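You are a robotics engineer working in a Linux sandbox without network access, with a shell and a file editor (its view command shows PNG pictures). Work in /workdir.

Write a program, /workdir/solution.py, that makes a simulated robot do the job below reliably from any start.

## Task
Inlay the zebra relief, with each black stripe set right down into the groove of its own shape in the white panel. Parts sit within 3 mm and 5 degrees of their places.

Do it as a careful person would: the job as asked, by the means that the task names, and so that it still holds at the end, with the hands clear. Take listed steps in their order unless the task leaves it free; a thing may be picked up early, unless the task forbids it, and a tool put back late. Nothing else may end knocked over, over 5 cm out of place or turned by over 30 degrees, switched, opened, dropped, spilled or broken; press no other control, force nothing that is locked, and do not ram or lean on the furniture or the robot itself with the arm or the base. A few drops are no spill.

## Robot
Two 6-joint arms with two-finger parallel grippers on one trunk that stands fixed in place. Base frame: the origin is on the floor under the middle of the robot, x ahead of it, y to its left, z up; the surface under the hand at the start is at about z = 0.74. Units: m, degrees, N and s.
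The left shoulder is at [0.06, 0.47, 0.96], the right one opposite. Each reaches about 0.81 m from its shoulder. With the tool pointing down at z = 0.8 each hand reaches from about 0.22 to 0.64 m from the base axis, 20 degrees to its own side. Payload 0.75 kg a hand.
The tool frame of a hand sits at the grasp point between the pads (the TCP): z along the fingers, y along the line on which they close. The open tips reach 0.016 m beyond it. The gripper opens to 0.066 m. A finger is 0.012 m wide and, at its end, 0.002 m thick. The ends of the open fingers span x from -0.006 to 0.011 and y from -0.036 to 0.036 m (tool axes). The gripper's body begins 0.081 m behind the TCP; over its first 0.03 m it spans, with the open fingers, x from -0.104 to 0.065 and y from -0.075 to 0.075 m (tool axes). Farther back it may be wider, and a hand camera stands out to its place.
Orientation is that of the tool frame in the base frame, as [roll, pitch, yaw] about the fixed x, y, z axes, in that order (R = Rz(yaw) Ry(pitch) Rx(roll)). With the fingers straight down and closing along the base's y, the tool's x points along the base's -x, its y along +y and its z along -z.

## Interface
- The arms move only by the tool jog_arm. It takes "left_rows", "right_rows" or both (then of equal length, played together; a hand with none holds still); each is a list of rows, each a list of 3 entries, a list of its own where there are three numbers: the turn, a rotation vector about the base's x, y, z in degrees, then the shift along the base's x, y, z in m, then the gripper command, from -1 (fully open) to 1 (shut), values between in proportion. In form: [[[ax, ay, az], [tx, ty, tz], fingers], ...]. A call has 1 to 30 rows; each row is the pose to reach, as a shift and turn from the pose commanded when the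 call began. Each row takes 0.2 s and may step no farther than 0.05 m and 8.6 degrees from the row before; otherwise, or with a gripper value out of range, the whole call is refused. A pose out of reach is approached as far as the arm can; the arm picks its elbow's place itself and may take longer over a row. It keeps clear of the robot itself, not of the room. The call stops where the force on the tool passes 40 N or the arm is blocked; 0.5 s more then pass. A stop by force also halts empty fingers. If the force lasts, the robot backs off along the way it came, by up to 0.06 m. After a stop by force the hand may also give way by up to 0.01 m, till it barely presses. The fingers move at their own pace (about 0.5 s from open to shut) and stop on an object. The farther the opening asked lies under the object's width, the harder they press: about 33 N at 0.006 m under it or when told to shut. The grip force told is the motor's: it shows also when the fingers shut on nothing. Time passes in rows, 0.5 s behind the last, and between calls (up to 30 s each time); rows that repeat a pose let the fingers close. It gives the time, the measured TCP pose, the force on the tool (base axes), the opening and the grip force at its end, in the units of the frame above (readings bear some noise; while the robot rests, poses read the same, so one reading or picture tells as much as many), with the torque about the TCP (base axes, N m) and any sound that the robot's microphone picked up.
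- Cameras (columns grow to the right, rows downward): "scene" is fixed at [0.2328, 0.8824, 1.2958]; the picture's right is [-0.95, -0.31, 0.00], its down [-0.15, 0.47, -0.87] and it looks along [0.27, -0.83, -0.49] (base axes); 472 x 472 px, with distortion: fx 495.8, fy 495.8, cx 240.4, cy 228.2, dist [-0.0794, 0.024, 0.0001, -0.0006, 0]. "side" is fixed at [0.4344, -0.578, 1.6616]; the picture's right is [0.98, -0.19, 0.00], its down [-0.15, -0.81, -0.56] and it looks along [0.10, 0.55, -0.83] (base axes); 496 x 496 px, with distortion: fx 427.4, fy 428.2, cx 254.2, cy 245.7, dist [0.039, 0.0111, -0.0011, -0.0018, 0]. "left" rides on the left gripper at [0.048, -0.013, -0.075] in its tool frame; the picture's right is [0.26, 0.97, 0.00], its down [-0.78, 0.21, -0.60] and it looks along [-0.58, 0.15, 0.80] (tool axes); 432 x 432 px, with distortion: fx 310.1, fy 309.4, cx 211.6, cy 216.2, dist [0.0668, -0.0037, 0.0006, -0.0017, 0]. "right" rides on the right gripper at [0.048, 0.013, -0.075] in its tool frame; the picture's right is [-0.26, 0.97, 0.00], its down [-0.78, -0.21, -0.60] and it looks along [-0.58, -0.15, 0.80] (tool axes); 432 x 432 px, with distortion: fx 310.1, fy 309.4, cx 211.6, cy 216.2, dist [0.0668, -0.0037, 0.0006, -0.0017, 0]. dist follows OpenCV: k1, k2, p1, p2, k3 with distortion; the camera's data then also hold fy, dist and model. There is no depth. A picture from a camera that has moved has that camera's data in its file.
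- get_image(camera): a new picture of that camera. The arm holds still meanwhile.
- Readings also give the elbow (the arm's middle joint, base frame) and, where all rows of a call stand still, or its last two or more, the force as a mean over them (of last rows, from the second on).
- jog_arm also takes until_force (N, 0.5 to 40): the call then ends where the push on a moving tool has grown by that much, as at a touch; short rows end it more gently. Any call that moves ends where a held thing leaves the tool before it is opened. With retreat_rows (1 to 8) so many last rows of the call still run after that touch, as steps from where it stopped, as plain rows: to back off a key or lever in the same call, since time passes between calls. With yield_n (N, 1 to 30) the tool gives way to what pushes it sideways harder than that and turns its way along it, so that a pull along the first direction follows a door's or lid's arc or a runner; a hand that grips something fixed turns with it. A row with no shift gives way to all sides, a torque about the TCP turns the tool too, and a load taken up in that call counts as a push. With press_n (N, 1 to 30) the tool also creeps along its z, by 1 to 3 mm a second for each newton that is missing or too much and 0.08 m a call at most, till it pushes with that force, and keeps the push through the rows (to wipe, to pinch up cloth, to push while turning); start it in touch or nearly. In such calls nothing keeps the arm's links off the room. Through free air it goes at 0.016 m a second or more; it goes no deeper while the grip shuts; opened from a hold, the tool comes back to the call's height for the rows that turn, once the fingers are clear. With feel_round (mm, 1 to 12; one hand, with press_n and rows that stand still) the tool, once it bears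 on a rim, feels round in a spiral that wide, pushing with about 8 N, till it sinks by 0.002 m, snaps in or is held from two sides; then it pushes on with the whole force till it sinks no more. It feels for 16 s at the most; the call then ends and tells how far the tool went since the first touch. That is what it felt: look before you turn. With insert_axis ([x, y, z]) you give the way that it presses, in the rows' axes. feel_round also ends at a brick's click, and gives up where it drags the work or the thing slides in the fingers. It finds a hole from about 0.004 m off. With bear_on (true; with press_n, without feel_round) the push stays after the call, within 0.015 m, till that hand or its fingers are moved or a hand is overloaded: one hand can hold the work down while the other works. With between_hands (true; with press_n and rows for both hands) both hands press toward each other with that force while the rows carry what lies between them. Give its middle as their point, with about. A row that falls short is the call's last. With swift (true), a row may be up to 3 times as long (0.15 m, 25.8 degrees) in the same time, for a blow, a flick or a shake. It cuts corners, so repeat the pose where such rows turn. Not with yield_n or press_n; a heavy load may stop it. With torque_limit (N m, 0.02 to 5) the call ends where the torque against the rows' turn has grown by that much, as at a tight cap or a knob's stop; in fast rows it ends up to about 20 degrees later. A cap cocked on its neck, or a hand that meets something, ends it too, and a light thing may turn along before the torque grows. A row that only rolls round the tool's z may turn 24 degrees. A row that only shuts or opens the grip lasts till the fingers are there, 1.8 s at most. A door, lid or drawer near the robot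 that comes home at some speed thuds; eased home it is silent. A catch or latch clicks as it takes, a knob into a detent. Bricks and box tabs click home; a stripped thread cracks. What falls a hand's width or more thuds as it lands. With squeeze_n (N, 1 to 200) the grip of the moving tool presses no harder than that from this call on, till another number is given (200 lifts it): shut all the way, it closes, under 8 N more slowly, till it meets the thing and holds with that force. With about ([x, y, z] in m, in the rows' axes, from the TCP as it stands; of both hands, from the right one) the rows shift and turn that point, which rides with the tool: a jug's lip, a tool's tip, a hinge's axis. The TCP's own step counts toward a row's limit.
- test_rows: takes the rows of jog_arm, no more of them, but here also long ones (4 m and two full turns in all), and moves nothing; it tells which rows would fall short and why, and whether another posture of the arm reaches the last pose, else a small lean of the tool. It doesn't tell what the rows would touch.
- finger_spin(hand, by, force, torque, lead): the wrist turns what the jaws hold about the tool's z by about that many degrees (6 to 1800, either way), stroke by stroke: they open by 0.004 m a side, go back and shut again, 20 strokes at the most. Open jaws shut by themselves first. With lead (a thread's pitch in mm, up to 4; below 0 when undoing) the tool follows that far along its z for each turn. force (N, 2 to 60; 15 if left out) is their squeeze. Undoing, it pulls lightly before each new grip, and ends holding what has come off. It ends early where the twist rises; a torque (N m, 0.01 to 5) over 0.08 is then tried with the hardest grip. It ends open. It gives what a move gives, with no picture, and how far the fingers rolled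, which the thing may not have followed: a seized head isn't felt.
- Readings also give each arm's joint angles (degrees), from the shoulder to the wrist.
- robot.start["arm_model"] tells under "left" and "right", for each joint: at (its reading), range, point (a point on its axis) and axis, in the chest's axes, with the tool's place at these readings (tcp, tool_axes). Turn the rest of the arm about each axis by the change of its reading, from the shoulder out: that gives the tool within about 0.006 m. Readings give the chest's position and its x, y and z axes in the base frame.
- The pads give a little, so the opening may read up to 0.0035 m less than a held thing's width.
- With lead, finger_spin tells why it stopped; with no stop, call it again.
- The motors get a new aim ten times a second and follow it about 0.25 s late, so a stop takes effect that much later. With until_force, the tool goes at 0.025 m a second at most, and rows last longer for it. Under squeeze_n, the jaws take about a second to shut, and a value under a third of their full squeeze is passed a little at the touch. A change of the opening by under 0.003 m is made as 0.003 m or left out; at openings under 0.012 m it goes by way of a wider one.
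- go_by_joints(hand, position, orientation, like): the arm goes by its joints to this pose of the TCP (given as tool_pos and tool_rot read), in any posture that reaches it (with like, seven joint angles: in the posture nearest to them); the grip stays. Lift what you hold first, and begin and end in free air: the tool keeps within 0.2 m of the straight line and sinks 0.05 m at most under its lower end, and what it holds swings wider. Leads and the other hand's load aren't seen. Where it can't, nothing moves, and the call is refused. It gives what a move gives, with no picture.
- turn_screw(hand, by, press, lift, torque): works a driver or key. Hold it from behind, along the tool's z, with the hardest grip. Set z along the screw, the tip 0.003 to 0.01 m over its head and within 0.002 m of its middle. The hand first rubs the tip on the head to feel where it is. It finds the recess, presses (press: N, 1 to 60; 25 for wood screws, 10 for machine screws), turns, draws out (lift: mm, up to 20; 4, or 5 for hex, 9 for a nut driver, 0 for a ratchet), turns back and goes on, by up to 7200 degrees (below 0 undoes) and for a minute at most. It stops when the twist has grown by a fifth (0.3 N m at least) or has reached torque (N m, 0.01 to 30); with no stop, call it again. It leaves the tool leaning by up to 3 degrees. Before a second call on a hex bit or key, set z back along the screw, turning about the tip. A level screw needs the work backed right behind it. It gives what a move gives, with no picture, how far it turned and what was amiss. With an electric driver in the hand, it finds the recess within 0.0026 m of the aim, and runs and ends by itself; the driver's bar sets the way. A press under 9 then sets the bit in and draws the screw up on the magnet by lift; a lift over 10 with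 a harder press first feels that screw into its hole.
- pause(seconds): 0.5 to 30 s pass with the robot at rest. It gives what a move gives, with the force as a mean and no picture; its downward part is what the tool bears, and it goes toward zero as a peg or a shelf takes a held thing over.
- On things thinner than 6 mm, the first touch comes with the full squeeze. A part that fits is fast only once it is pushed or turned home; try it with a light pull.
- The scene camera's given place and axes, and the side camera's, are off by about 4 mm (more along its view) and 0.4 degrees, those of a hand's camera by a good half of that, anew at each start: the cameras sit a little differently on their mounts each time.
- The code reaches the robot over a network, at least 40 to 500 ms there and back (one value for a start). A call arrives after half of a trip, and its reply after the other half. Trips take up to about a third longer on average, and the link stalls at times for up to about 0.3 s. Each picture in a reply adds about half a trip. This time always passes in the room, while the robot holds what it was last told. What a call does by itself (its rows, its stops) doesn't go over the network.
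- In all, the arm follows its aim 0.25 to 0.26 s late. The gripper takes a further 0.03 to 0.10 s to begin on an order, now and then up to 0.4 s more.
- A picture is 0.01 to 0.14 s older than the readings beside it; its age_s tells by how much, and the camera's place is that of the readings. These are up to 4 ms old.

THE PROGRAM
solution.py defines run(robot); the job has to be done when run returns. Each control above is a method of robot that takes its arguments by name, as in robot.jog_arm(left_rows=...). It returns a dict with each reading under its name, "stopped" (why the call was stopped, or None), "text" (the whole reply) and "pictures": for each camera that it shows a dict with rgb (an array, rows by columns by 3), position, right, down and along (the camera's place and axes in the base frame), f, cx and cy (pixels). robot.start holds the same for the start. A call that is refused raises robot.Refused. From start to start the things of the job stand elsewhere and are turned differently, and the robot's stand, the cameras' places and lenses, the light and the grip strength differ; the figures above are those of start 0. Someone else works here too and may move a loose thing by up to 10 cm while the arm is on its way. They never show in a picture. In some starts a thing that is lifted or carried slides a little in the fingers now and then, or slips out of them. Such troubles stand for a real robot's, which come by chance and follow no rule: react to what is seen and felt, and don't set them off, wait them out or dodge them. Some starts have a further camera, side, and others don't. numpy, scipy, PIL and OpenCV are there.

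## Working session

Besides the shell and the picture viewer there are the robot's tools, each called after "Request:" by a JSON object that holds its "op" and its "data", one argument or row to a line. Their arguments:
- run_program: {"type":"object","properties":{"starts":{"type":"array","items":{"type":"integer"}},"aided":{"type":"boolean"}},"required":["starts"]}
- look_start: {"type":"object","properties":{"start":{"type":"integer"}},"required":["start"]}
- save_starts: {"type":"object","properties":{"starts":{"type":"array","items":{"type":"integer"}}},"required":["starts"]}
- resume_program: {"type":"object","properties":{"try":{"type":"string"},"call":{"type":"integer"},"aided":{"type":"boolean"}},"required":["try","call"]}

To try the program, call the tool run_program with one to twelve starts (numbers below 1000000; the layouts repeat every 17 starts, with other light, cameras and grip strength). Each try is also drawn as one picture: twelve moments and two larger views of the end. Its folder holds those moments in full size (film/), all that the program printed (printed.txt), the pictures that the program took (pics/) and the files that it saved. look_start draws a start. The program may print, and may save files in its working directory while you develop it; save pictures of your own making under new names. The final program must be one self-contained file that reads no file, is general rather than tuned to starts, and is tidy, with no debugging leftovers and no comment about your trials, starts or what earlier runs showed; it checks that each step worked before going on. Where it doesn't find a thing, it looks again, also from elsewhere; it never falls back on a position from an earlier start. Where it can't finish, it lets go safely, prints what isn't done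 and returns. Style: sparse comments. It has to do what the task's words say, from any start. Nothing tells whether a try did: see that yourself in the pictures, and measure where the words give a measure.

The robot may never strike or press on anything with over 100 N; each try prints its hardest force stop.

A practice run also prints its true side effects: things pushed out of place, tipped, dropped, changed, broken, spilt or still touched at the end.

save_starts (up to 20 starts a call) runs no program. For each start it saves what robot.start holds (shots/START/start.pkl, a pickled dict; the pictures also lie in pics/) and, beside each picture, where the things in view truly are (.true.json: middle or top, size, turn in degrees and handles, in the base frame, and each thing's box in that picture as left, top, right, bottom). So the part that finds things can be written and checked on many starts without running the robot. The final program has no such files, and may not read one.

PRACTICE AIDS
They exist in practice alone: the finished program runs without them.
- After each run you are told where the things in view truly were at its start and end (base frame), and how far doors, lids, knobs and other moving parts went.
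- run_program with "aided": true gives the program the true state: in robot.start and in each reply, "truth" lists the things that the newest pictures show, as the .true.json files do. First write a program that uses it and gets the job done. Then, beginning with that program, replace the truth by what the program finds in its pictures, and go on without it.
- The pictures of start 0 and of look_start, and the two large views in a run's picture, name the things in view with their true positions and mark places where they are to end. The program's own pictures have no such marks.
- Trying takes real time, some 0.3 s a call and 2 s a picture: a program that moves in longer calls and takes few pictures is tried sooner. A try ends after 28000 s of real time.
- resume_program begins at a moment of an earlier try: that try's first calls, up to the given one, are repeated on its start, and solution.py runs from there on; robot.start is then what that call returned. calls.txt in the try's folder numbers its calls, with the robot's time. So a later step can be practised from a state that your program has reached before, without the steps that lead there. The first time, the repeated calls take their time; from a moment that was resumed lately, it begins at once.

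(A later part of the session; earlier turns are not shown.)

```bash
cd /workdir; cat src/d_kin.py src/e_arm.py src/f_plan.py
```

```text
# ---------------------------------------------------------------- arms

UPPER_ARM, FOREARM, HAND, CRANK = 0.3059, 0.300, 0.1997, 11.31 * DEG
BASE_FRONT, BASE_TOP, OPEN = 0.18, 0.86, 66 * MM
SIGN = {"left": -1, "right": 1}
LOWEST = np.array([-170, -95, 32, -170, 10, -171]) * DEG
HIGHEST = np.array([170, 69, 170, 170, 122, 171]) * DEG


def shoulder(side):
    return np.array([0.06, -0.47 * SIGN[side], 0.96])


def forward(side, q):
    s = SIGN[side]
    upper = frame(p=shoulder(side)) @ turn(2, s * q[..., 0]) @ turn(1, q[..., 1] + CRANK) @ shift(z=UPPER_ARM)
    wrist = upper @ turn(1, q[..., 2] - CRANK) @ shift(z=FOREARM)
    return wrist @ turn(2, s * q[..., 3]) @ turn(1, q[..., 4]) @ turn(2, s * q[..., 5]) @ shift(z=HAND)


def joints(side, T):
    """Elbow-up joint angles for a tool pose (or poses); the arm is stretched toward one beyond reach."""
    s = SIGN[side]
    w = T[..., :3, 3] - HAND * T[..., :3, 2] - shoulder(side)
    d = np.clip(norm(w), 0.01, UPPER_ARM + FOREARM - 1e-9)
    waist = np.arctan2(w[..., 1], w[..., 0])
    slope = np.arctan2(norm(w[..., :2]), w[..., 2])
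    upper = slope - np.arccos((UPPER_ARM ** 2 + d * d - FOREARM ** 2) / (2 * UPPER_ARM * d)) - CRANK
    fore = slope + np.arccos((FOREARM ** 2 + d * d - UPPER_ARM ** 2) / (2 * FOREARM * d))
    M = turn(1, -fore) @ turn(2, -waist) @ T
    return np.stack([s * waist, upper, fore - upper, s * np.arctan2(M[..., 1, 2], M[..., 0, 2]),
                     np.arccos(np.clip(M[..., 2, 2], -1, 1)), s * np.arctan2(M[..., 2, 1], -M[..., 2, 0])], -1)


class Calibration:
    """Joint offsets and the true seats of an arm and its camera, learnt from views of the panel."""
    SPREAD = np.r_[np.array([1.5, 1, 1, 3, 3, 3]) * DEG, spread(0.3, 0.3, 12, 6), spread(0.25, 0.25, 2.5, 2.5)]

    def __init__(self, side, mount):
        self.side, self.drawn_mount = side, mount
        self.adopt(np.zeros(18))

    def adopt(self, values):
        self.values, self.offsets = values, values[:6]
        self.seat = shift(*shoulder(self.side)) @ twist(values[6:12]) @ shift(*-shoulder(self.side))
        self.mount = twist(values[12:]) @ self.drawn_mount

    def tool(self, q):
        return self.seat @ forward(self.side, q + self.offsets)

    def joints(self, tool):
        return joints(self.side, inverse(self.seat) @ tool) - self.offsets

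    def learn(self, sightings, panel):
        """Fits sightings of the panel, which lies at the given pose; returns the mean squared miss in sigmas."""
        q, seen, weight = map(np.array, zip(*sightings))

        def misses(scaled):
            self.adopt(scaled * self.SPREAD)
            error = inverse(self.tool(q) @ self.mount @ seen) @ panel
            error = np.c_[Rotation.from_matrix(error[:, :3, :3]).as_rotvec(), error[:, :3, 3]]
            return np.einsum("nij,nj->ni", weight, error).ravel()

        best = optimize.least_squares(lambda x: np.r_[misses(x), x], self.values / self.SPREAD)
        return np.mean(misses(best.x) ** 2)


def sighting(view, fit):
    """Joint readings, the panel's pose in the camera's frame and the weight that it deserves."""
    doubt = np.linalg.inv(fit.information) + np.diag(spread(0.03, 0.03, 0.15, 0.15) ** 2)
    return view.q, inverse(view.pose) @ fit.pose, np.linalg.cholesky(np.linalg.inv(doubt)).T


class Trouble(Exception):
    """A step didn't work out."""


def stretch(q):
    return UPPER_ARM * np.sin(q[..., 1] + CRANK) + FOREARM * np.sin(q[..., 1] + q[..., 2])


def sag(q):
    """How far the joints' aims must lie from where they are to rest, against gravity."""
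    return np.array([0, -2.9 * stretch(q), -0.27, 0, 0, 0]) * DEG


def lag(q):
    """How far friction lets each joint trail its aim."""
    return np.array([0.14, max(0.9, 2.35 * stretch(q)), 0.4, 0.17, 0.25, 0.19]) * DEG


def tips(tool):
    return tool[..., :3, 3] + tool[..., :3, :3] @ TIP


def tool_at(tip, yaw, lean=0.0, tilt=0.0):
    return downward(tip, yaw, lean, tilt) @ shift(*-TIP)


def crowding(tools, opening):
    """How far the gripper reaches into the space of the robot's own base."""
    around = np.arange(0, 360, 30) * DEG
    points = np.vstack([np.c_[75 * np.cos(around), 75 * np.sin(around), np.full(12, -81)] * MM, *fingers(opening)])
    points = apply(tools, points)
    return (BASE_FRONT - points[..., 0] - 4 * np.maximum(points[..., 2] - BASE_TOP, 0)).max(-1)


class Arm:
    """Moves to true tool poses, leading each joint by the lag that its friction causes."""
    SPAN = 0.594

    def __init__(self, robot, side):
        self.robot, self.side = robot, side
        self.read(robot.start)
        mount = inverse(forward(side, self.q)) @ camera_pose(robot.start["pictures"][side])
        self.model = Calibration(side, mount)
        self.aim, self.bleed = self.q + sag(self.q), BLEED
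        self.grip, self.cargo, self.load = -1.0, None, None
        self.fence, self.parked, self.aloft = np.array([0.55, 0.0, TABLE]), False, False

    def read(self, reply):
        rotation = Rotation.from_euler("xyz", reply[self.side + "_tool_rot"], degrees=True).as_matrix()
        self.q = joints(self.side, frame(rotation, reply[self.side + "_tool_pos"]))
        self.opening = reply[self.side + "_gripper_width"]
        self.reply = reply  #DBG

    @property
    def tool(self):
        return self.model.tool(self.q)

    def strain(self, tools):
        """The cost of tool poses: it grows toward the joints' limits, most as the arm comes straight."""
        q = self.model.joints(tools)
        low, high = ((margin / DEG - 2) for margin in (q - LOWEST, HIGHEST - q))
        cost = np.maximum(1 - low / [15, 15, 32, 15, 15, 15], 0) ** 2 @ [2, 2, 6, 2, 3, 2]
        cost += 2 * (np.maximum(1 - high / 15, 0) ** 2).sum(-1)
        return np.where(np.minimum(low, high).min(-1) > 0, cost, np.inf)

    def look(self):
        reply = self.robot.get_image(camera=self.side)
        view = View(reply["pictures"][self.side])
        view.truth = reply.get("truth")  #DBG
        view.q = joints(self.side, view.pose @ inverse(self.model.drawn_mount))
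        view.opening = self.opening
        view.side = self.side  #DBG
        view.time = self.reply["time_s"]  #DBG
        VIEWS.append(view); squash(len(VIEWS) - 30)  #DBG
        return self.place(view)

    def place(self, view):
        view.tool, view.bleed = self.model.tool(view.q), self.bleed
        view.pose = view.tool @ self.model.mount
        view.hand = view.draw([apply(view.tool, part) for part in fingers(view.opening)], 4)
        return view

    def next_row(self, aim, goal):
        """The aim as far toward a goal as one row may step."""
        while True:
            change = untwist(inverse(forward(self.side, aim)) @ forward(self.side, goal))
            if norm(change[:3]) < 8.3 * DEG and norm(change[3:]) < 47 * MM and norm(goal - aim) < 14 * DEG:
                return goal
            goal = (aim + goal) / 2

    def jog(self, rows):
        try:
            reply = self.robot.jog_arm(**{self.side + "_rows": rows})
        except self.robot.Refused as refusal:
            raise Trouble(f"the {self.side} arm refused to move: {refusal}")
        self.read(reply)
        return reply

    def send(self, aims, touching=False, shut_rows=0):
        """Plays joint aims as rows; raises Trouble where the robot cuts them short."""
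        aims, self.parked = list(aims), False
        while aims:
            batch, origin, before = [self.aim], forward(self.side, self.aim), self.q
            while aims and len(batch) <= 30:
                batch.append(self.next_row(batch[-1], aims[0]))
                if batch[-1] is aims[0]:
                    aims.pop(0)
            rows = [[Rotation.from_matrix(T[:3, :3] @ origin[:3, :3].T).as_rotvec(degrees=True).tolist(),
                     (T - origin)[:3, 3].tolist(), 1.0 if row < shut_rows else self.grip]
                    for row, T in enumerate(forward(self.side, np.array(batch[1:])))]
            reply = self.jog(rows)
            MOVES.append((self.side, touching, before, self.aim, np.array(batch[1:]), self.q, reply["time_s"]))  #DBG
            self.aim, rest, band = batch[-1], self.q + sag(self.q), lag(self.q)
            if reply["stopped"] or "short" in reply["text"]:
                note('STOP', reply["stopped"], [l[:260] for l in reply["text"].split('\n') if 'short' in l or 'sound' in l])  #DBG
                self.aim = rest
                if reply["stopped"] or norm((forward(self.side, rest) - forward(self.side, batch[-1]))[:3, 3]) > 0.04:
                    if "robot's body" in reply["text"]:
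                        self.jog([[[0, 0, 0], [0.03, 0, 0.03], self.grip]] * 2)
                        self.aim = self.q + sag(self.q)
                    raise Trouble(f"the {self.side} arm was stopped: {reply['stopped'] or 'out of reach'}")
            elif not touching and not aims:
                lead = np.clip(self.aim - rest, -band, band)
                moved = (self.q - before) * np.sign(lead) > 0.15 * DEG
                self.aim = rest + np.where(moved & (np.abs(lead) > band / 2), band * np.sign(lead), lead)

    def follow(self, tools, touching=False, shut_rows=0):
        """Goes through tool poses and slows down before the last, so that the arm doesn't swing on."""
        path = np.vstack([self.q, self.model.joints(np.array(tools))])
        path[1:, 5] = np.clip(np.unwrap(path[:, 5])[1:], -174 * DEG, 174 * DEG)
        while norm(path[-1] - path[-2]) > 6 * DEG:
            path = np.insert(path, -1, path[-2:].mean(0), 0)
        lead, aims = self.aim - self.q - sag(self.q), []
        for a, b in zip(path, path[1:]):
            lead = np.clip(lead + lag(b) * (b - a) / (0.06 * DEG), -lag(b), lag(b))
            aims.append(b + sag(b) + lead)
        self.send(aims + aims[-1:], touching, shut_rows)

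    def within_reach(self, tools):
        wrist = apply(inverse(self.model.seat), tools[..., :3, 3] - HAND * tools[..., :3, 2]) - shoulder(self.side)
        radius = norm(wrist[..., :2])
        excess = radius - np.clip(radius, 0.2, np.sqrt(self.SPAN ** 2 - wrist[..., 2] ** 2))
        tools = frame(p=-(excess / radius)[..., None] * wrist * [1, 1, 0]).reshape(tools.shape) @ tools
        return frame(p=np.maximum(crowding(tools, OPEN) + 8 * MM, 0)[..., None] * [1, 0, 0]) @ tools

    def overhang(self, tools):
        """How far the gripper's body reaches beyond the fence, behind which the leaflet stands."""
        body = apply(tools, BODY) - self.fence
        return np.minimum(body[..., 0] - 0.5 * body[..., 2], 0.29 - np.abs(body[..., 1])).max(-1)

    def line(self, start, goal, step):
        """Tool poses that take the fingertips straight to a goal, turning the way that the wrist allows."""
        angles, change = attitude(start), wrapped(attitude(goal) - attitude(start))
        rolls = self.model.joints(np.array([start, goal]))[:, [0, 5]] * SIGN[self.side]
        expected = (rolls[1] - rolls[0]) @ [1, -1]
        change[0] = expected + wrapped(change[0] - expected)
        count = int(max(norm(tips(goal) - tips(start)) / step, norm(change) / (7 * DEG))) + 1
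        share = np.arange(1, count + 1)[:, None] / count
        return tool_at(tips(start) + share * (tips(goal) - tips(start)), *(angles + share * change).T)

    def move(self, goal, step=10 * MM, touching=False):
        self.follow(self.line(self.tool, goal, step), touching)

    def crossing(self, a, b):
        """Tool poses from one to another that stay within reach and this side of the fence."""
        across = self.line(a, b, 30 * MM)
        beyond, row = self.overhang(across), np.arange(1, len(across) + 1)
        allowed = np.maximum(np.maximum(self.overhang(a) - row * 0.01, beyond[-1] - (len(across) - row) * 0.01), 0)
        across = frame(p=np.outer(np.maximum(beyond - allowed, 0), [-1, 0, 0])) @ across
        return [*self.within_reach(across[:-1]), b]

    def travel(self, goal):
        """Goes up, across and down, clear of the things on the table; higher where the wrist would come straight."""
        start = self.tool
        for height in CRUISE + np.arange(6) * 30 * MM:
            a, b = (raised(T, max(0, height - tips(T)[2])) for T in (start, goal))
            across = self.crossing(a, b)
            if self.model.joints(np.array(across))[:, 4].min() > 14 * DEG:
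                break
        rise = [*self.line(start, a, 15 * MM), a] if tips(start)[2] < height - 8 * MM else []
        fall = [b, *self.line(b, goal, 10 * MM)] if tips(goal)[2] < height - 1 * MM else []
        self.follow([*rise, *across, *fall])

    def watch(self, point, distance, yaw, lean, tilt=0.0):
        """The reachable pose nearest to one that shows a point between the fingertips."""
        tool = tool_at(point, yaw, lean, tilt)
        ray = (tool @ self.model.mount)[:3, 3] - point
        tool = shift(*ray * max(distance / norm(ray) - 1, (CRUISE - point[2]) / ray[2])) @ tool
        return self.within_reach(shift(-max(self.overhang(tool), 0)) @ tool)

    def vantage(self, point, distance, yaws):
        """The easiest pose that shows a point along one of these yaws."""
        tools = np.array([self.watch(point, distance, yaw, lean * DEG) for yaw in yaws for lean in (-12, 0, 12, 24)])
        cameras = tools @ self.model.mount
        seen, ray = apply(inverse(cameras), point[None])[:, 0], unit(cameras[:, :3, 3] - point)
        awkward = (norm(seen[:, :2]) / seen[:, 2] / 0.3) ** 2 + ((np.arccos(ray[:, 2]) - 25 * DEG) / (12 * DEG)) ** 2
        return tools[np.argmin(np.minimum(self.strain(tools), 99) + awkward)]

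    def park(self):
        if not self.parked:
            goal = tool_at(shoulder(self.side) * [0, 0.9, 1] + [0.3, 0, 0], 0)
            if self.aloft:
                self.follow([goal])
            else:
                self.travel(goal)
            self.parked, self.aloft = True, False

    def reach_across(self, tool):
        """Goes by its joints from its parking place to a pose high over the table; it will return the same way."""
        self.park()
        self.aloft = True
        self.follow([tool])

        self.grip = float(np.clip(1 - opening / (33 * MM), -1, 1))

    def set_fingers(self, opening):
        self.set_grip(opening)
        self.send([self.aim], touching=True)


# ---------------------------------------------------------------- planning

Job = namedtuple("Job", "cost index arm hold width rest")
RELAY_COST, MOST_FAILURES, RUN_UP = 4, 10, 25 * MM
MEETING = np.array([0.36, 0.0, TABLE + 0.16])


def places_along(stripe, *angles):
    """Every segment of a stripe, either way round and with all these angles: middles, yaws, widths and angles."""
    line, half = stripe.line[2:-2], stripe.half[2:-2]
    choices = np.meshgrid([0, np.pi], *(np.array(row) * DEG for row in angles), range(len(line) - 1), indexing="ij")
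    flip, *angles, segment = (choice.ravel() for choice in choices)
    middle, along = (line[1:] + line[:-1])[segment] / 2, np.diff(line, axis=0)[segment]
    return middle, np.arctan2(along[:, 1], along[:, 0]) + flip, (half[1:] + half[:-1])[segment], *angles


def from_below(holds):
    return holds[..., 2, 2] > 0.5


class Grasps:
    """Ways to hold an upright stripe: tool poses in its frame, with its widths there and their costs."""

    def __init__(self, stripe, tilts):
        middle, yaw, self.widths, lean, tilt = places_along(stripe, range(-30, 43, 6), tilts)
        tip = middle + np.outer(7 + 5 * np.abs(np.sin(lean)) + 5 * np.abs(np.sin(tilt)), UP * MM)
        self.holds = tool_at(tip, yaw, lean, tilt)
        self.stances = np.arange(len(tip)).reshape(-1, len(stripe.line) - 5)
        self.costs = (norm(middle) / (25 * MM)) ** 2 + (lean / (25 * DEG)) ** 2 + (tilt / (7 * DEG)) ** 2


class Pinches:
    """The same for a stripe that lies anyhow: on its walls or on its base and back, the tips clear of the ground."""

    def __init__(self, stripe, place, panel):
        middle, yaw, widths, lean, side = places_along(stripe, range(-30, 43, 6), range(0, 360, 90))
        tools = place @ tool_at(middle + 8.8 * MM * UP, yaw, lean, side) @ shift(z=4.5 * MM)
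        ground = np.where(on_panel(panel, tips(tools), 10 * MM), PANEL_TOP, TABLE)
        lift = np.maximum(ground + np.abs(tools[:, 2, :2]) @ [6 * MM, 16 * MM] + 0.5 * MM - tips(tools)[:, 2], 0)
        self.holds = inverse(place) @ frame(p=np.outer(lift, UP)) @ tools
        self.widths = np.where(np.abs(np.sin(side)) > 0.5, 18 * MM, widths)
        slant = self.holds[:, :3, 2] @ unit(stripe.chord)
        off_centre = norm(middle) - 16 * MM * from_below(self.holds)  # leaves room for the other hand
        self.costs = (off_centre / (20 * MM)) ** 2 + np.minimum((slant / (4 * DEG)) ** 2, 15)
        self.costs += np.where(lift < 8 * MM, (lift / (3 * MM)) ** 2, np.inf)


def lettings_go(index, hold):
    """The poses over a table's origin at which a stripe in this hold can be let go: upright, or else rolled."""
    stripe = STRIPES[index]
    poses = np.array([twist(np.r_[unit(stripe.chord) * roll * DEG, 0, 0, 0]) for roll in range(0, 360, 45)])
    steep = -(poses @ hold)[:, 2, 2]
    poses = poses[:1] if steep[0] > 0.55 else poses[steep >= min(0.55, steep.max())]
    return [raised(pose, -apply(pose, stripe.corners)[:, 2].min()) for pose in poses]


def sweep(tools):
    """For tools that are tipped to roll a stripe over, the level way toward the gripper's body; else none."""
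    across = tools[..., :3, 1]
    return unit(across * [1, 1, 0]) * -np.sign(across[..., 2:]) * (np.abs(across[..., 2:]) > 0.55)


LEVEL_GRASPS = [Grasps(stripe, [0]) for stripe in STRIPES]
ALL_GRASPS = [Grasps(stripe, [0, -8, 8, -16, 16, -24, 24]) for stripe in STRIPES]


def standing(index, pose):
    """Whether a stripe stands upright on the table."""
    return pose[2, 2] > 0.9 and apply(pose, STRIPES[index].line)[:, 2].max() < TABLE + 6 * MM


def room(tools, widths, obstacles):
    """The gap between the nearest obstacle and fingers that are shut to these widths."""
    x, y, z = np.moveaxis(apply(inverse(tools), obstacles) - TIP, -1, 0)
    beside = np.abs(y) - np.asarray(widths)[..., None] / 2 - 2.2 * MM + 0.43 * z
    return np.maximum.reduce([np.abs(x) - 6 * MM + 0.25 * z, beside, 3 * z]).min(-1, initial=0.05)


class Layout:
    """Where the panel and the stripes lie, and what can be done with them."""

    def __init__(self, panel):
        self.panel, self.places, self.inlaid = panel, {}, {}
        self.bounds, self.pull = None, 0.0
        self.failures, self.chance = Counter(), np.random.default_rng(0)

    def seat(self, index):
        return self.panel @ STRIPES[index].seat

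    def move_panel(self, pose):
        self.panel = level(pose, PANEL_TOP)

    def poses(self, without=None):
        poses = {**self.places, **{index: self.panel @ pose for index, pose in self.inlaid.items()}}
        return {index: pose for index, pose in poses.items() if index != without}

    def obstacles(self, without=None):
        """Points along the upper edges of the panel and the stripes."""
        edges = [apply(pose, STRIPES[index].rim) for index, pose in self.poses(without).items()]
        return np.vstack([apply(self.panel, lifted(along_ring(BORDER, 6 * MM)[0])), *edges])

    def in_lane(self, points, margin):
        """Whether points lie where the panel is or is still to be pulled."""
        return np.any([on_panel(shift(-x) @ self.panel, points, margin) for x in (0, self.pull)], 0)

    def astray(self, index):
        return not standing(index, self.places[index])

    def blockers(self):
        """The stripes that are astray or in the way of the pull."""
        return [index for index, pose in self.places.items() if self.failures[index] < MOST_FAILURES and (
            self.astray(index) or self.pull and self.in_lane(apply(pose, STRIPES[index].rim), 15 * MM).any())]

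    def effort(self, arm, tools, widths=0.0, obstacles=()):
        """The cost of bringing the fingers to these poses."""
        body = apply(tools, BODY)
        ground = np.where(on_panel(self.panel, body, 0.06), PANEL_TOP + 13 * MM, TABLE + 18 * MM)
        headroom = (body[..., 2] - ground).min(-1)
        cost = arm.strain(raised(tools, 0.03)) + (np.maximum(arm.overhang(tools), 0) / (25 * MM)) ** 2
        cost += np.where(headroom > 3 * MM, 3 * np.maximum(1 - headroom / (20 * MM), 0) ** 2, np.inf)
        crowded = crowding(tools, 30 * MM)
        cost += np.where(crowded < 0, 3 * np.maximum(1 + crowded / (25 * MM), 0) ** 2, np.inf)
        free = np.isfinite(cost)
        if free.any() and len(obstacles):
            near = cKDTree(tips(tools[free])).query(obstacles)[0] < 0.05
            gap = room(tools[free], widths[free], obstacles[near])
            cost[free] += np.where(gap > 1 * MM, 8 * np.maximum(1 - gap / (14 * MM), 0) ** 2, np.inf)
        return cost

    def grasp_costs(self, arm, index, pose, grasps):
        """After failures, chance makes other grasps than before the cheapest."""
        costs = grasps.costs + self.effort(arm, pose @ grasps.holds, grasps.widths, self.obstacles(index))
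        return costs + self.chance.uniform(0, 1.5 * self.failures[index], len(costs))

    def inlay_costs(self, arm, index):
        """A hold costs more where the camera doesn't see the near end of the stripe, and with it any slide."""
        grasps = LEVEL_GRASPS[index]
        ends = apply(inverse(grasps.holds), STRIPES[index].line[[0, -1]] + 15 * MM * UP)
        seen = apply(inverse(arm.model.mount), ends)
        shown = (ends[..., 0] > 10 * MM) & (np.abs(seen[..., :2]).max(-1) < 0.65 * seen[..., 2])
        return self.grasp_costs(arm, index, self.seat(index), grasps) + 2.5 * ~shown.any(-1)

    def direct(self, arm, index):
        grasps = LEVEL_GRASPS[index]
        costs = self.inlay_costs(arm, index) + self.grasp_costs(arm, index, self.places[index], grasps)
        best = costs.argmin()
        return Job(costs[best], index, arm, grasps.holds[best], grasps.widths[best], None)

    def rests(self, index):
        """Free poses for a stripe on the part of the table where the kit was laid out, with their costs."""
        low, high = self.bounds
        spots = frame(p=grid(*(np.arange(a, b, 20 * MM) for a, b in zip(low, high)), TABLE))
        poses = (spots[:, :, None] @ turn(2, np.arange(0, 360, 30) * DEG)).reshape(-1, 4, 4)
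        rims = apply(poses, STRIPES[index].rim[::3])
        inset = np.minimum(rims[..., :2] - low, high - rims[..., :2]).min((1, 2))
        free = (inset > 0) & ~self.in_lane(rims, 20 * MM).any(1)
        gaps = cKDTree(self.obstacles(index)).query(rims[free])[0].min(-1, initial=0.04)
        costs = 3 * (1 - gaps / 0.04) + 1.5 * np.maximum(1 - inset[free] / 0.03, 0)
        return poses[free][gaps > 18 * MM], costs[gaps > 18 * MM]

    def relay(self, arms, index):
        """The best way to put a stripe down somewhere else, from where it can be inlaid."""
        (rests, costs), plain, place = self.rests(index), LEVEL_GRASPS[index], self.places[index]
        grasps = Pinches(STRIPES[index], place, self.panel) if self.astray(index) else ALL_GRASPS[index]
        onward = np.full(len(rests), 40.0)
        for arm in arms:
            inlay = self.inlay_costs(arm, index) + plain.costs
            for best in (row[inlay[row].argmin()] for row in plain.stances if inlay[row].min() < 40):
                onward = np.minimum(onward, inlay[best] + self.effort(arm, rests @ plain.holds[best]))
        costs += RELAY_COST + onward + norm(rests[:, :3, 3] - place[:3, 3])
        if self.astray(index):
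            yaws = np.arctan2(*(rests[:, :2, :2] @ STRIPES[index].chord[:2]).T[::-1])
            costs += 3 * np.min([arm.strain(tool_at(rests[:, :3, 3], yaws + flip))
                                 for arm in arms for flip in (0, np.pi)], 0).clip(0, 10)
        jobs = [Job(np.inf, index, None, None, None, None)]
        for arm in arms if len(rests) else ():
            pick = self.grasp_costs(arm, index, place, grasps)
            for best in np.argsort(pick)[:6]:
                cost, rest = self.best_rest(arm, index, grasps.holds[best], rests, costs)
                jobs.append(Job(pick[best] + cost, index, arm, grasps.holds[best], grasps.widths[best], rest))
        return cheapest(jobs)

    def best_rest(self, arm, index, hold, rests, costs):
        """The cost and the pose of the best way to let go of a stripe at one of these rests, as upright as may be."""
        ends = np.array([rests @ pose for pose in lettings_go(index, hold)])
        total = costs + np.arccos(np.clip(ends[..., 2, 2], -1, 1)) / (3 * DEG)
        for cost, tools in zip(total, ends @ hold):
            cost += self.effort(arm, tools)
            for way in (-RUN_UP, 15 * MM, 50 * MM) if sweep(tools).any() else ():
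                swept = frame(p=sweep(tools) * way) @ tools
                cost += self.effort(arm, swept, np.full(len(tools), 0.03), self.obstacles(index)) / 3
                cost[swept[:, 0, 3] - HAND * swept[:, 0, 2] < BASE_FRONT + 0.08] = np.inf
        return total.min(), ends.reshape(-1, 4, 4)[total.argmin()]

    def handover(self, giver, taker):
        """How the giver offers the stripe that it holds from below, and the taker's hold and its width; or None."""
        grasps, given = LEVEL_GRASPS[giver.cargo], inverse(giver.load)
        apart = norm((tips(grasps.holds) - tips(given))[:, :2])
        usable = np.flatnonzero((apart > 20 * MM) & (grasps.holds[:, :3, 2] @ given[:3, 2] < -0.6))
        angles = np.meshgrid(range(0, 360, 15), range(-84, 85, 12), range(-40, 41, 20))
        offers = tool_at(MEETING, *(angle.ravel() * DEG for angle in angles))

        def effort(arm, tools):
            costs = self.effort(arm, tools) + self.effort(arm, tools @ shift(z=-50 * MM))
            return np.where(tools[..., 1, 2] * SIGN[arm.side] > 0.6, costs + 8 * (1 + tools[..., 2, 2]) ** 2, np.inf)

        offers = offers[np.isfinite(effort(giver, offers))]
        costs = effort(taker, (offers @ giver.load)[:, None] @ grasps.holds[usable]) + effort(giver, offers)[:, None]
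        costs += grasps.costs[usable] + (45 * MM / apart[usable]) ** 2
        if not np.isfinite(costs).any():
            return None
        offer, grasp = np.unravel_index(costs.argmin(), costs.shape)
        note('handover', costs.min(), apart[usable[grasp]] / MM, attitude(offers[offer]) / DEG, attitude(offers[offer] @ giver.load @ grasps.holds[usable[grasp]]) / DEG)  #DBG
        return offers[offer], grasps.holds[usable[grasp]], grasps.widths[usable[grasp]]

    def job(self, arms, index):
        job = cheapest([self.direct(arm, index) for arm in arms])
        return job if job.cost < 1.5 * RELAY_COST else cheapest([job, self.relay(arms, index)])


def cheapest(jobs):
    return min(jobs, key=lambda job: job.cost)
```

```bash
cd /workdir; cat src/g_eyes.py
```

```text
# ---------------------------------------------------------------- looking

# Ways for the left arm to look, mirrored for the right one: distance, yaw, lean and tilt; x, y, distance, yaw, lean.
PANEL_LOOKS = [(0.33, -50, -15, 0), (0.22, 70, -15, 12), (0.22, -10, -10, -12), (0.20, -45, 25, 0),
               (0.25, -100, -20, 10), (0.25, -140, -5, 0)]
TABLE_LOOKS = [(0.25, 0.20, 0.33, -75, -30), (0.20, 0.36, 0.36, -75, -20), (0.34, 0.47, 0.33, -105, -20),
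               (0.75, 0.46, 0.36, -90, -25), (0.62, 0.37, 0.36, -90, -20), (0.56, 0.30, 0.36, -90, -30)]
ALL_ROUND = np.arange(-180, 180, 4) * DEG
EVERY_STRIPE = frozenset(range(len(STRIPES)))


class Lookout:
    """Keeps the layout up to date from the cameras."""

    def __init__(self, robot):
        self.robot, self.arms = robot, [Arm(robot, side) for side in SIGN]
        self.layout = None

    def use(self, arm):
        for other in self.arms:
            if other is not arm:
                other.park()

    def look_from(self, arm, tool):
        self.use(arm)
        arm.travel(tool)
        return arm.look()

    def panel_views(self, arm, panel):
        s = -SIGN[arm.side]
        for distance, yaw, lean, tilt in PANEL_LOOKS:
            point = panel[:3, 3] + [-0.03, 0.04 * s, 0]
            yield self.look_from(arm, arm.watch(point, distance, s * yaw * DEG, lean * DEG, s * tilt * DEG))

    def table_views(self, arm):
        s = -SIGN[arm.side]
        for x, y, distance, yaw, lean in TABLE_LOOKS:
            yield self.look_from(arm, arm.watch(np.array([x, s * y, TABLE]), distance, s * yaw * DEG, lean * DEG))

    def first_sight(self):
        """The panel's pose from a fixed camera or, failing that, from a hand's."""
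        def views():
            for camera in ("scene", "side"):
                if camera in self.robot.start["pictures"]:
                    yield View(self.robot.get_image(camera=camera)["pictures"][camera])
            for arm in self.arms:
                yield from self.table_views(arm)

        for view in views():
            fit = find_panel(view, ALL_ROUND)
            if fit.good:
                return level(fit.pose, PANEL_TOP)
        raise Trouble("the panel isn't to be seen")

    def calibrate(self, arm, panel):
        """Learns an arm's errors from views of the panel and the table around it; returns these views."""
        views, sightings, swells = [], [], []
        arm.model.adopt(np.zeros(18))
        for view in self.panel_views(arm, panel):
            views.append(view)
            fit = track_panel(view, panel)
            if not fit.good:
                fit = find_panel(view, heading(panel) + np.arange(-9, 10, 3) * DEG)
            if fit.good:
                sightings.append(sighting(view, fit))
                swells.append(fit.swell + BLEED - view.bleed)
                arm.model.learn(sightings, panel)
        if len(sightings) < 4:
            raise Trouble(f"the {arm.side} hand's camera doesn't find the panel")
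        arm.bleed = BLEED - 1.4 * np.median(swells)
        for view in self.table_views(arm):
            views.append(view)
            fit = track_panel(view, panel)
            if fit.good:
                sightings.append(sighting(view, fit))
        misses = arm.model.learn(sightings, panel)
        note('cal', arm.side, len(sightings), misses, arm.model.values, arm.bleed)  #DBG
        if misses > 50 or norm(arm.model.values[9:12]) > 45 * MM:
            raise Trouble("the panel didn't stay in its place")
        return [arm.place(view) for view in views]

    def begin(self):
        panel = self.first_sight()
        for arm in self.arms:
            arm.fence = np.array([panel[0, 3] + PANEL_HALF[0] + 0.01, panel[1, 3], TABLE])
        views = [view for arm in self.arms for view in self.calibrate(arm, panel)]
        self.layout = Layout(panel)
        self.recognise(views)
        outlines = self.layout.obstacles()[:, :2]
        self.layout.bounds = outlines.min(0), outlines.max(0)

    def recognise(self, views):
        """Finds all the stripes that stand on the table; returns a plan of the black that is left."""
        layout = self.layout
        plan = Plan(views, layout.panel)
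        layout.places = identify(views, plan, EVERY_STRIPE - set(layout.inlaid))
        note('found', {k: (round(QUALITY[k][0], 2), T) for k, T in layout.places.items()})  #DBG
        plan.claim(layout.poses())
        return plan

    def survey(self):
        """Looks over the whole table again, and closely at what may be a missing stripe."""
        layout, views = self.layout, []
        for arm in self.arms:
            views += [self.find_panel(arm), *self.table_views(arm)]
        plan, (low, high) = self.recognise(views), layout.bounds
        for index in EVERY_STRIPE - set(layout.poses()):
            points = [guess[:3, 3] for guess in any_guesses(plan, index)]
            points = [point for point in points if ((low - 0.1 < point[:2]) & (point[:2] < high + 0.1)).all()]
            for _ in range(3):
                if points and index not in layout.places:
                    self.search(min(self.arms, key=lambda arm: norm(shoulder(arm.side) - points[0])), index, points[0])
                    points = [point for point in points if norm(point - points[0]) > 0.1]

    def search(self, arm, index, point):
        """Looks for a stripe around a point from three sides, and from nearer unless it plainly stands."""
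        layout = self.layout
        point, known, hints = np.r_[point[:2], TABLE], layout.poses(index), []
        for distance in (0.3, 0.2):
            views = [self.look_from(arm, arm.vantage(point, distance, self.bearing(arm, point) + np.array(yaws) * DEG))
                     for yaws in ((-90, -60), (-15, 15), (60, 90))]
            plan = Plan(views, layout.panel, point[:2] - 0.2, point[:2] + 0.2)
            plan.claim(known)
            fit = fit_fallen(index, views, hints + any_guesses(plan, index), [view.hiding(known, 1) for view in views])
            if fit is None:
                break
            if fit.good and standing(index, fit.pose):
                layout.places[index] = level(fit.pose, TABLE)
                break
            if fit.good:
                layout.places[index] = fit.pose
            point, hints = fit.pose[:3, 3], [fit.pose]

    def bearing(self, arm, point):
        return np.arctan2(*(point - shoulder(arm.side))[1::-1])

    def find_panel(self, arm):
        """Finds the panel anew; returns the view that shows it."""
        layout = self.layout
        how = Panel(layout.inlaid), spread(0.5, 5, 20, 2)
        for view in self.panel_views(arm, layout.panel):
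            fit = track_panel(view, layout.panel, *how)
            if not fit.good:
                fit = find_panel(view, heading(layout.panel) + np.arange(-60, 61, 4) * DEG, *how)
            note('find_panel', fit.count, fit.share, fit.pose)  #DBG
            if fit.good:
                layout.move_panel(fit.pose)
                return view
        raise Trouble("the panel isn't to be seen")

    def track(self, views, index, held=None):
        """The panel's pose as near views show it, with one stripe held or about its groove; None if it has moved."""
        layout = self.layout
        hidden = [view.hiding({**layout.places, index: layout.seat(index) if held is None else view.tool @ held}, 4)
                  for view in views]
        model = Panel(layout.inlaid, index if held is None else None)
        seat = shift(*STRIPES[index].centre)  #DBG
        for reaches in ([4, 3, 2, 1, 0.6], [9, 9, 7, 5, 3, 2, 1, 0.6]):
            fit = Fit(model, views, layout.panel, spread(0.4, 2, 4, 1.5), np.array(reaches) * MM, hidden)
            note('track', index, fit.count, fit.share, untwist(inverse(layout.panel @ seat) @ fit.pose @ seat))  #DBG
            if fit.count > 25 and fit.share > 0.7:
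                layout.move_panel(fit.pose)
                return fit.pose
        return None

    def in_hand(self, view, index, held):
        """The pose of the held stripe in the tool's frame; it may have slid or turned in the fingers."""
        pivot = flat(*tips(view.tool)[:2], attitude(view.tool)[0], 0)
        hidden = [view.hiding(self.layout.poses(index), 1)]
        guess, reaches = inverse(pivot) @ view.tool @ held, np.array([3, 2, 1.5, 1, 0.7, 0.5]) * MM

        def merit(fit):
            slip = inverse(pivot) @ fit.pose @ inverse(guess)
            return fit.quality - 0.008 * norm(slip[:2, 3]) / MM - 0.004 * abs(heading(slip)) / DEG

        starts = [flat(slide * MM, 0, yaw * DEG, 0) for slide, yaw in product(range(-8, 9, 4), range(-12, 13, 4))]
        fit = max((Fit(STRIPES[index], [view], pivot @ start @ guess, spread(1.5, 3, 2, 0.5), reaches, hidden)
                   for start in starts), key=merit)
        note('in_hand', index, fit.count, fit.share, fit.quality, 0, untwist(inverse(pivot @ guess) @ fit.pose), pivot @ guess, fit.pose)  #DBG
        return inverse(view.tool) @ fit.pose if fit.share > 0.55 else held

    def judge(self, views, index, panel):
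        """Fits a stripe about its groove; if it sits right down, it counts as inlaid."""
        layout = self.layout
        hidden = [view.hiding(layout.poses(index), 1) for view in views]
        fit = fit_seated(index, views, panel @ STRIPES[index].seat, hidden)
        note('seat', index, fit.count, fit.share, fit.quality, fit.off[:, 2].max(), fit.off[:, 2].min(), norm(fit.off[:, :2]).max())  #DBG
        if fit.good:
            layout.inlaid[index] = inverse(panel) @ fit.pose
        return fit

    def check_seat(self, arm, index, yaw):
        """Looks at a stripe in its groove from two sides."""
        layout = self.layout
        layout.inlaid.pop(index, None)
        for _ in range(2):
            views = [self.look_from(arm, arm.vantage(layout.seat(index)[:3, 3], 0.17, yaw + np.array(turns) * DEG))
                     for turns in ([-15, 15], [-140, -110, -80, 80, 110, 140])]
            panel = self.track(views, index)
            if panel is None:
                self.find_panel(arm)
                continue
            fit = self.judge(views, index, panel)
            if fit.good:
                return
            if fit.share > 0.82:
                layout.places[index] = fit.pose
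            break
        raise Trouble(f"stripe {index} doesn't sit in its groove")

    def doubtful(self):
        """The inlaid stripes that views of the whole panel don't show right down in their grooves."""
        layout, arm, views = self.layout, self.arms[0], []
        self.find_panel(arm)
        for view in self.panel_views(arm, layout.panel):
            fit = track_panel(view, layout.panel, Panel(layout.inlaid), spread(0.5, 2, 4, 2))
            if fit.good:
                view.pose = layout.panel @ inverse(fit.pose) @ view.pose
                views.append(view)
        return [index for index in sorted(layout.inlaid) if not (views and self.judge(views, index, layout.panel).good)]
```

```bash
cd /workdir; cat src/h_work.py
```

```text
# ---------------------------------------------------------------- working

GROUPS = ({0, 1, 2, 3, 4}, {5, 6, 7, 8}, {9, 10, 11, 12})  # in the leaflet's order
HOOK_GROOVE, WORK_X, LONGEST_PULL = 12, 0.41, 0.135


class Bench(Lookout):
    def __init__(self, robot):
        super().__init__(robot)
        self.pulled = 0.0

    def sight(self, job):
        """Takes a close look at a standing stripe before it is grasped; returns its pose."""
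        arm, index = job.arm, job.index
        guess = self.layout.places.pop(index)
        yaw, lean, _ = attitude(guess @ job.hold)
        back = -(30 * MM + 0.07 * lean) * np.array([np.cos(yaw), np.sin(yaw)])
        view = self.look_from(arm, arm.within_reach(shift(*back, 58 * MM) @ guess @ job.hold))
        quality, pose = fit_stripe(index, [view], guess)
        note('sight', index, quality, untwist(inverse(guess) @ pose), pose)  #DBG
        if quality < 0.5:
            raise Trouble(f"stripe {index} isn't where it was")
        return level(pose, max(pose[2, 3], TABLE))

    def pick(self, job):
        arm, index, layout = job.arm, job.index, self.layout
        if layout.astray(index):
            tool = layout.places.pop(index) @ job.hold
            self.use(arm)
            arm.travel(raised(tool, 50 * MM))
        else:
            tool = self.sight(job) @ job.hold
        gap = room(tool, job.width, layout.obstacles())
        arm.set_grip(job.width + 2 * np.clip(gap - 3 * MM, 3.5 * MM, (10 - 12 * abs(tool[2, 1])) * MM))
        arm.move(raised(tool, 28 * MM), 15 * MM)
        arm.move(raised(tool, 16 * MM), 6 * MM)
        for _ in range(3):
            arm.move(tool, 6 * MM)
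            miss = tips(arm.tool) - tips(tool)
            note('grasp', index, miss, gap)  #DBG
            if norm(miss[:2]) < 3 * MM and abs(miss[2]) < 1.5 * MM:
                break
            if miss[2] > 7 * MM:
                raise Trouble(f"something is in the way at stripe {index}")
        arm.set_fingers(0)
        note('shut', index, arm.opening, job.width, tips(arm.tool) - tips(tool))  #DBG
        if abs(arm.opening - job.width) > 3 * MM:
            raise Trouble(f"the fingers didn't get hold of stripe {index}")
        arm.cargo, arm.load = index, shift(*(inverse(arm.tool) @ tool)[:3, 3] * [1, 0, 1]) @ inverse(job.hold)
        arm.move(raised(arm.tool, 30 * MM), 8 * MM)

    def release(self, arm, way=np.zeros(3)):
        """Opens the fingers a little and draws them up; or on the move, which trips a tipped stripe over."""
        arm.cargo, tool = None, arm.tool
        if way.any():
            arm.set_grip(arm.opening + 16 * MM)
            arm.follow([shift(*(way * far + UP * high) * MM) @ tool for far, high in ((45, 0), (80, 6), (85, 30))],
                       shut_rows=1)
        else:
            arm.set_fingers(arm.opening + 9 * MM)
            arm.move(raised(tool, 35 * MM), 7 * MM)
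        arm.set_grip(OPEN)

    def set_down(self, arm, rest):
        way = sweep(rest @ inverse(arm.load))
        tool = shift(*-way * RUN_UP) @ rest @ inverse(arm.load)
        arm.travel(raised(tool, 18 * MM))
        arm.move(raised(tool, -1 * MM), 4 * MM, touching=True)
        if (tips(arm.tool) - tips(tool))[2] > 1.5 * MM:
            arm.move(raised(tool, -3 * MM), 4 * MM, touching=True)
        note('set_down', arm.cargo, tips(arm.tool) - tips(tool))  #DBG
        if rest[2, 2] > 0.99:
            self.layout.places[arm.cargo] = level(arm.tool @ arm.load, TABLE)
        self.release(arm, way)

    def feel_height(self, arm, index):
        """Rests the held stripe on the rim of its groove, which shows how high it sits in the fingers."""
        aside = np.cross(UP, unit(STRIPES[index].chord)) * 5 * MM
        tool = self.layout.seat(index) @ shift(*aside + DEPTH * UP) @ inverse(arm.load)
        arm.move(raised(tool, 13 * MM), 8 * MM)
        for depth in (4 * MM, 7 * MM):
            arm.move(raised(tool, -depth), 3 * MM, touching=True)
            slide = (tips(arm.tool) - tips(tool))[2]
            if slide > 2 * MM - depth:
                break
        note('feel', tips(arm.tool) - tips(tool), arm.opening)  #DBG
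        if not -4.5 * MM < slide < 12 * MM:
            raise Trouble(f"stripe {index} doesn't rest on the panel as it should")
        arm.load = inverse(arm.tool) @ raised(arm.tool, -slide) @ arm.load
        arm.move(raised(arm.tool, 10 * MM), 5 * MM)

    def tap(self, arm, tool):
        """Lowers the held stripe lightly; returns how far above its seat it came to rest."""
        arm.move(raised(tool, 14 * MM), 5 * MM)
        for height in (10.5 * MM, 9 * MM, 8 * MM):
            arm.move(raised(tool, height), 4 * MM)
            miss = tips(arm.tool) - tips(tool)
            note('hover', miss, untwist(inverse(tool) @ arm.tool)[:3])  #DBG
            if norm(miss[:2]) < 0.7 * MM:
                break
        arm.move(raised(tool, -1.5 * MM), 3 * MM, touching=True)
        miss = tips(arm.tool) - tips(tool)
        note('tap', miss, untwist(inverse(tool) @ arm.tool)[:3], arm.reply[arm.side + '_wrist_force'])  #DBG
        return miss[2]

    def seat_stripe(self, arm, index):
        """Taps the held stripe down until it goes into its groove."""
        layout = self.layout
        for scatter, low_enough in np.array([(0, 1.5), (0.4, 2.1), (0.7, 2.8)]) * MM:
            tool = layout.seat(index) @ inverse(arm.load)
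            view = self.look_from(arm, raised(tool, 42 * MM) @ shift(y=-18 * MM * SIGN[arm.side]))
            if self.track([view], index, arm.load) is None:
                self.find_panel(arm)
                continue
            self.feel_height(arm, index)
            arm.move(raised(layout.seat(index) @ inverse(arm.load), 25 * MM))
            view = arm.look()
            arm.load = self.in_hand(view, index, arm.load)
            panel = self.track([view], index, arm.load)
            seat = (layout.panel if panel is None else panel) @ STRIPES[index].seat
            for _ in range(3):
                height = self.tap(arm, shift(*layout.chance.normal(0, scatter, 2)) @ seat @ inverse(arm.load))
                if height < low_enough:
                    return
                if height > 6.8 * MM:
                    break
        raise Trouble(f"stripe {index} doesn't go into its groove")

    def turn_over(self, giver):
        """Passes a stripe that is held from below to the other hand, which sets it down upright."""
        taker, index = next(arm for arm in self.arms if arm is not giver), giver.cargo
        plan = self.layout.handover(giver, taker)
        if plan is None:
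            raise Trouble(f"stripe {index} can't be passed to the other hand")
        offer, hold, width = plan
        giver.reach_across(offer)
        tool = giver.tool @ giver.load @ hold
        taker.set_grip(width + 18 * MM)
        taker.reach_across(tool @ shift(z=-50 * MM))
        taker.move(tool @ shift(z=-20 * MM), 8 * MM)
        taker.move(tool, 5 * MM)
        note('take', untwist(inverse(tool) @ taker.tool)[3:] / MM)  #DBG
        taker.set_fingers(0)
        note('took', taker.opening / MM, width / MM, untwist(inverse(tool) @ taker.tool)[3:] / MM, taker.reply[taker.side + '_wrist_force'])  #DBG
        if abs(taker.opening - width) > 3 * MM:
            raise Trouble(f"the other hand didn't get hold of stripe {index}")
        giver.cargo, taker.cargo, taker.load = None, index, inverse(hold)
        self.let_go()

    def perform(self, job):
        self.pick(job)
        if from_below(job.hold):
            return self.turn_over(job.arm)
        if job.rest is not None:
            return self.set_down(job.arm, job.rest)
        self.seat_stripe(job.arm, job.index)
        self.release(job.arm)
        self.check_seat(job.arm, job.index, attitude(job.arm.tool)[0])

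    def attempt(self, arm, index, step, *arguments):
        """Takes a step with a stripe; frees the hand after trouble, and looks for the stripe if it is lost."""
        layout = self.layout
        try:
            step(*arguments)
        except Trouble as trouble:
            print(f"Setback: {trouble}.")
            note('trouble', index, str(trouble))  #DBG
            layout.failures[index] += 1
            if not persist(self.let_go):
                raise
        if index not in layout.poses():
            self.search(arm, index, tips(arm.tool))

    def free_hand(self, arm):
        """Sets down what the hand still holds, on a free spot nearby."""
        layout = self.layout
        if arm.cargo is not None:
            arm.set_fingers(0)
        if arm.cargo is not None and arm.opening > 6 * MM:
            rests, costs = layout.rests(arm.cargo)
            costs += 5 * norm(rests[:, :3, 3] - tips(arm.tool)) + layout.chance.random(len(costs))
            self.set_down(arm, layout.best_rest(arm, arm.cargo, inverse(arm.load), rests, costs)[1])
        elif tips(arm.tool)[2] < CRUISE - 15 * MM:
            self.release(arm)
        arm.cargo = None
        arm.set_grip(OPEN)

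    def do(self, job):
        note('job', job.index, job.arm.side, job.cost, attitude(job.hold), job.rest, job.hold)  #DBG
        self.attempt(job.arm, job.index, self.perform, job)

    def easiest(self, paths):
        """The arm and the path, of those given, that cost least."""
        costs = np.array([self.layout.effort(arm, paths).sum(1) for arm in self.arms])
        costs += [(attitude(path[0])[1] / (20 * DEG)) ** 2 for path in paths]
        arm, path = np.unravel_index(costs.argmin(), costs.shape)
        return self.arms[arm], paths[path]

    def shove(self, tip, way, yaws, opening):
        """Lowers the fingertips to a point given in the panel's frame and moves them along a way."""
        layout = self.layout
        start, before = apply(layout.panel, tip[None])[0], layout.panel
        arm, path = self.easiest(np.array([[tool_at(start + share * way, heading(before) + yaw, lean * DEG)
                                            for share in (0, 1)] for yaw in yaws for lean in range(-18, 19, 6)]))
        self.find_panel(arm)
        first, last = layout.panel @ inverse(before) @ path
        arm.set_grip(opening)
        arm.travel(raised(first, 30 * MM))
        arm.move(raised(first, 14 * MM), 6 * MM)
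        arm.move(raised(first, 10 * MM), 6 * MM)
        arm.move(first, 4 * MM, touching=True)
        note('shove0', tips(arm.tool) - tips(first), arm.reply[arm.side + '_wrist_force'])  #DBG
        before = layout.panel
        try:
            arm.move(last, 6 * MM, touching=True)
            note('shove1', tips(arm.tool) - tips(last), arm.reply[arm.side + '_wrist_force'])  #DBG
            arm.move(shift(*-unit(way) * 3 * MM) @ raised(arm.tool, 10 * MM), 5 * MM)
            layout.move_panel(shift(*way - unit(way) * 8 * MM) @ before)
        finally:
            arm.travel(raised(arm.tool, 50 * MM))
            arm.set_grip(OPEN)
            self.find_panel(arm)
            self.pulled += (before - layout.panel)[0, 3]

    def clear_away(self):
        """Moves the stripes that are astray or in the panel's way to free spots on the table."""
        layout = self.layout
        while layout.blockers():
            job = cheapest([layout.relay(self.arms, index) for index in layout.blockers()])
            if not np.isfinite(job.cost):
                break
            self.do(job)
            layout.failures[job.index] += job.index in layout.blockers()

    def draw_near(self):
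        """Pulls the panel toward the robot, fingertips in its nearest groove, until all grooves are within reach."""
        layout = self.layout
        for _ in range(3):
            layout.pull = min(layout.panel[0, 3] - WORK_X, LONGEST_PULL - self.pulled)
            if layout.pull < 45 * MM or HOOK_GROOVE in layout.inlaid:
                break
            self.clear_away()
            line = STRIPES[HOOK_GROOVE].line + STRIPES[HOOK_GROOVE].centre
            hook = line[np.abs(line[:, 1]).argmin()] - (DEPTH + 1 * MM) * UP
            self.shove(hook, np.array([-layout.pull - 4 * MM, 0, 0]), (-np.pi / 2, np.pi / 2), 0)
        layout.pull = 0.0

    def push_back(self):
        for _ in range(3):
            if self.pulled > 20 * MM:
                edge = np.array([-PANEL_HALF[0] - 16 * MM, 0, TABLE + 11 * MM - PANEL_TOP])
                self.shove(edge, np.array([self.pulled + 8 * MM, 0, 0]), (0, np.pi), OPEN)

    def next_job(self, todo):
        layout = self.layout
        jobs = [layout.direct(arm, index) for index in todo for arm in self.arms]
        job = min(jobs, key=lambda job: job.cost + job.arm.parked)
        return job if job.cost < 1.5 * RELAY_COST else cheapest([layout.job(self.arms, index) for index in todo])

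    def inlay_group(self, group):
        layout = self.layout
        for _ in range(40):
            todo = {index for index in group - set(layout.inlaid) if layout.failures[index] < MOST_FAILURES}
            if todo - set(layout.places):
                self.survey()
                layout.failures.update(3 * list(todo - set(layout.places)))
            self.clear_away()
            ready = {index for index in todo & set(layout.places) if not layout.astray(index)}
            job = self.next_job(ready) if ready else None
            if job and np.isfinite(job.cost):
                self.do(job)
            elif not todo - set(layout.places):
                break

    def verify(self):
        """Whether all the stripes that were inlaid still show so."""
        layout, before = self.layout, set(self.layout.inlaid)
        for index in self.doubtful():
            arm = min(self.arms, key=lambda arm: layout.inlay_costs(arm, index).min())
            self.attempt(arm, index, self.check_seat, arm, index, self.bearing(arm, layout.seat(index)[:3, 3]))
        return before == set(layout.inlaid)

    def work(self):
        self.let_go()
        for _ in range(3):
            for group in GROUPS:
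                self.draw_near()
                self.inlay_group(group)
            if self.verify():
                if set(self.layout.inlaid) == EVERY_STRIPE:
                    break
                self.layout.places.clear()

    def let_go(self):
        """Frees both hands; where they have met, the empty one draws back first."""
        for arm in sorted(self.arms, key=lambda arm: arm.cargo is not None):
            if arm.aloft and arm.cargo is None:
                arm.set_fingers(arm.opening + 12 * MM)
                arm.move(arm.tool @ shift(z=-50 * MM), 8 * MM)
            if arm.aloft:
                arm.park()
            self.free_hand(arm)


def persist(step, *arguments, tries=4):
    """Takes a step, and anew after trouble; returns whether it worked."""
    for _ in range(tries):
        try:
            step(*arguments)
            return True
        except (Trouble, ValueError) as trouble:
            print(f"Setback: {trouble}.")
            note('trouble', -1, str(trouble))  #DBG
            if not isinstance(trouble, Trouble): import traceback; traceback.print_exc(file=__import__('sys').stdout)  #DBG
    return False


def run(robot):
    bench, left_over = Bench(robot), EVERY_STRIPE
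    if persist(bench.begin):
        persist(bench.work, tries=8)
        persist(bench.let_go)
        if not persist(bench.push_back):
            print("The panel isn't back in its place.")
        left_over -= set(bench.layout.inlaid)
    persist(bench.use, None)
    print(f"Not inlaid: stripes {sorted(left_over)}." if left_over else "All the stripes are inlaid.")
```

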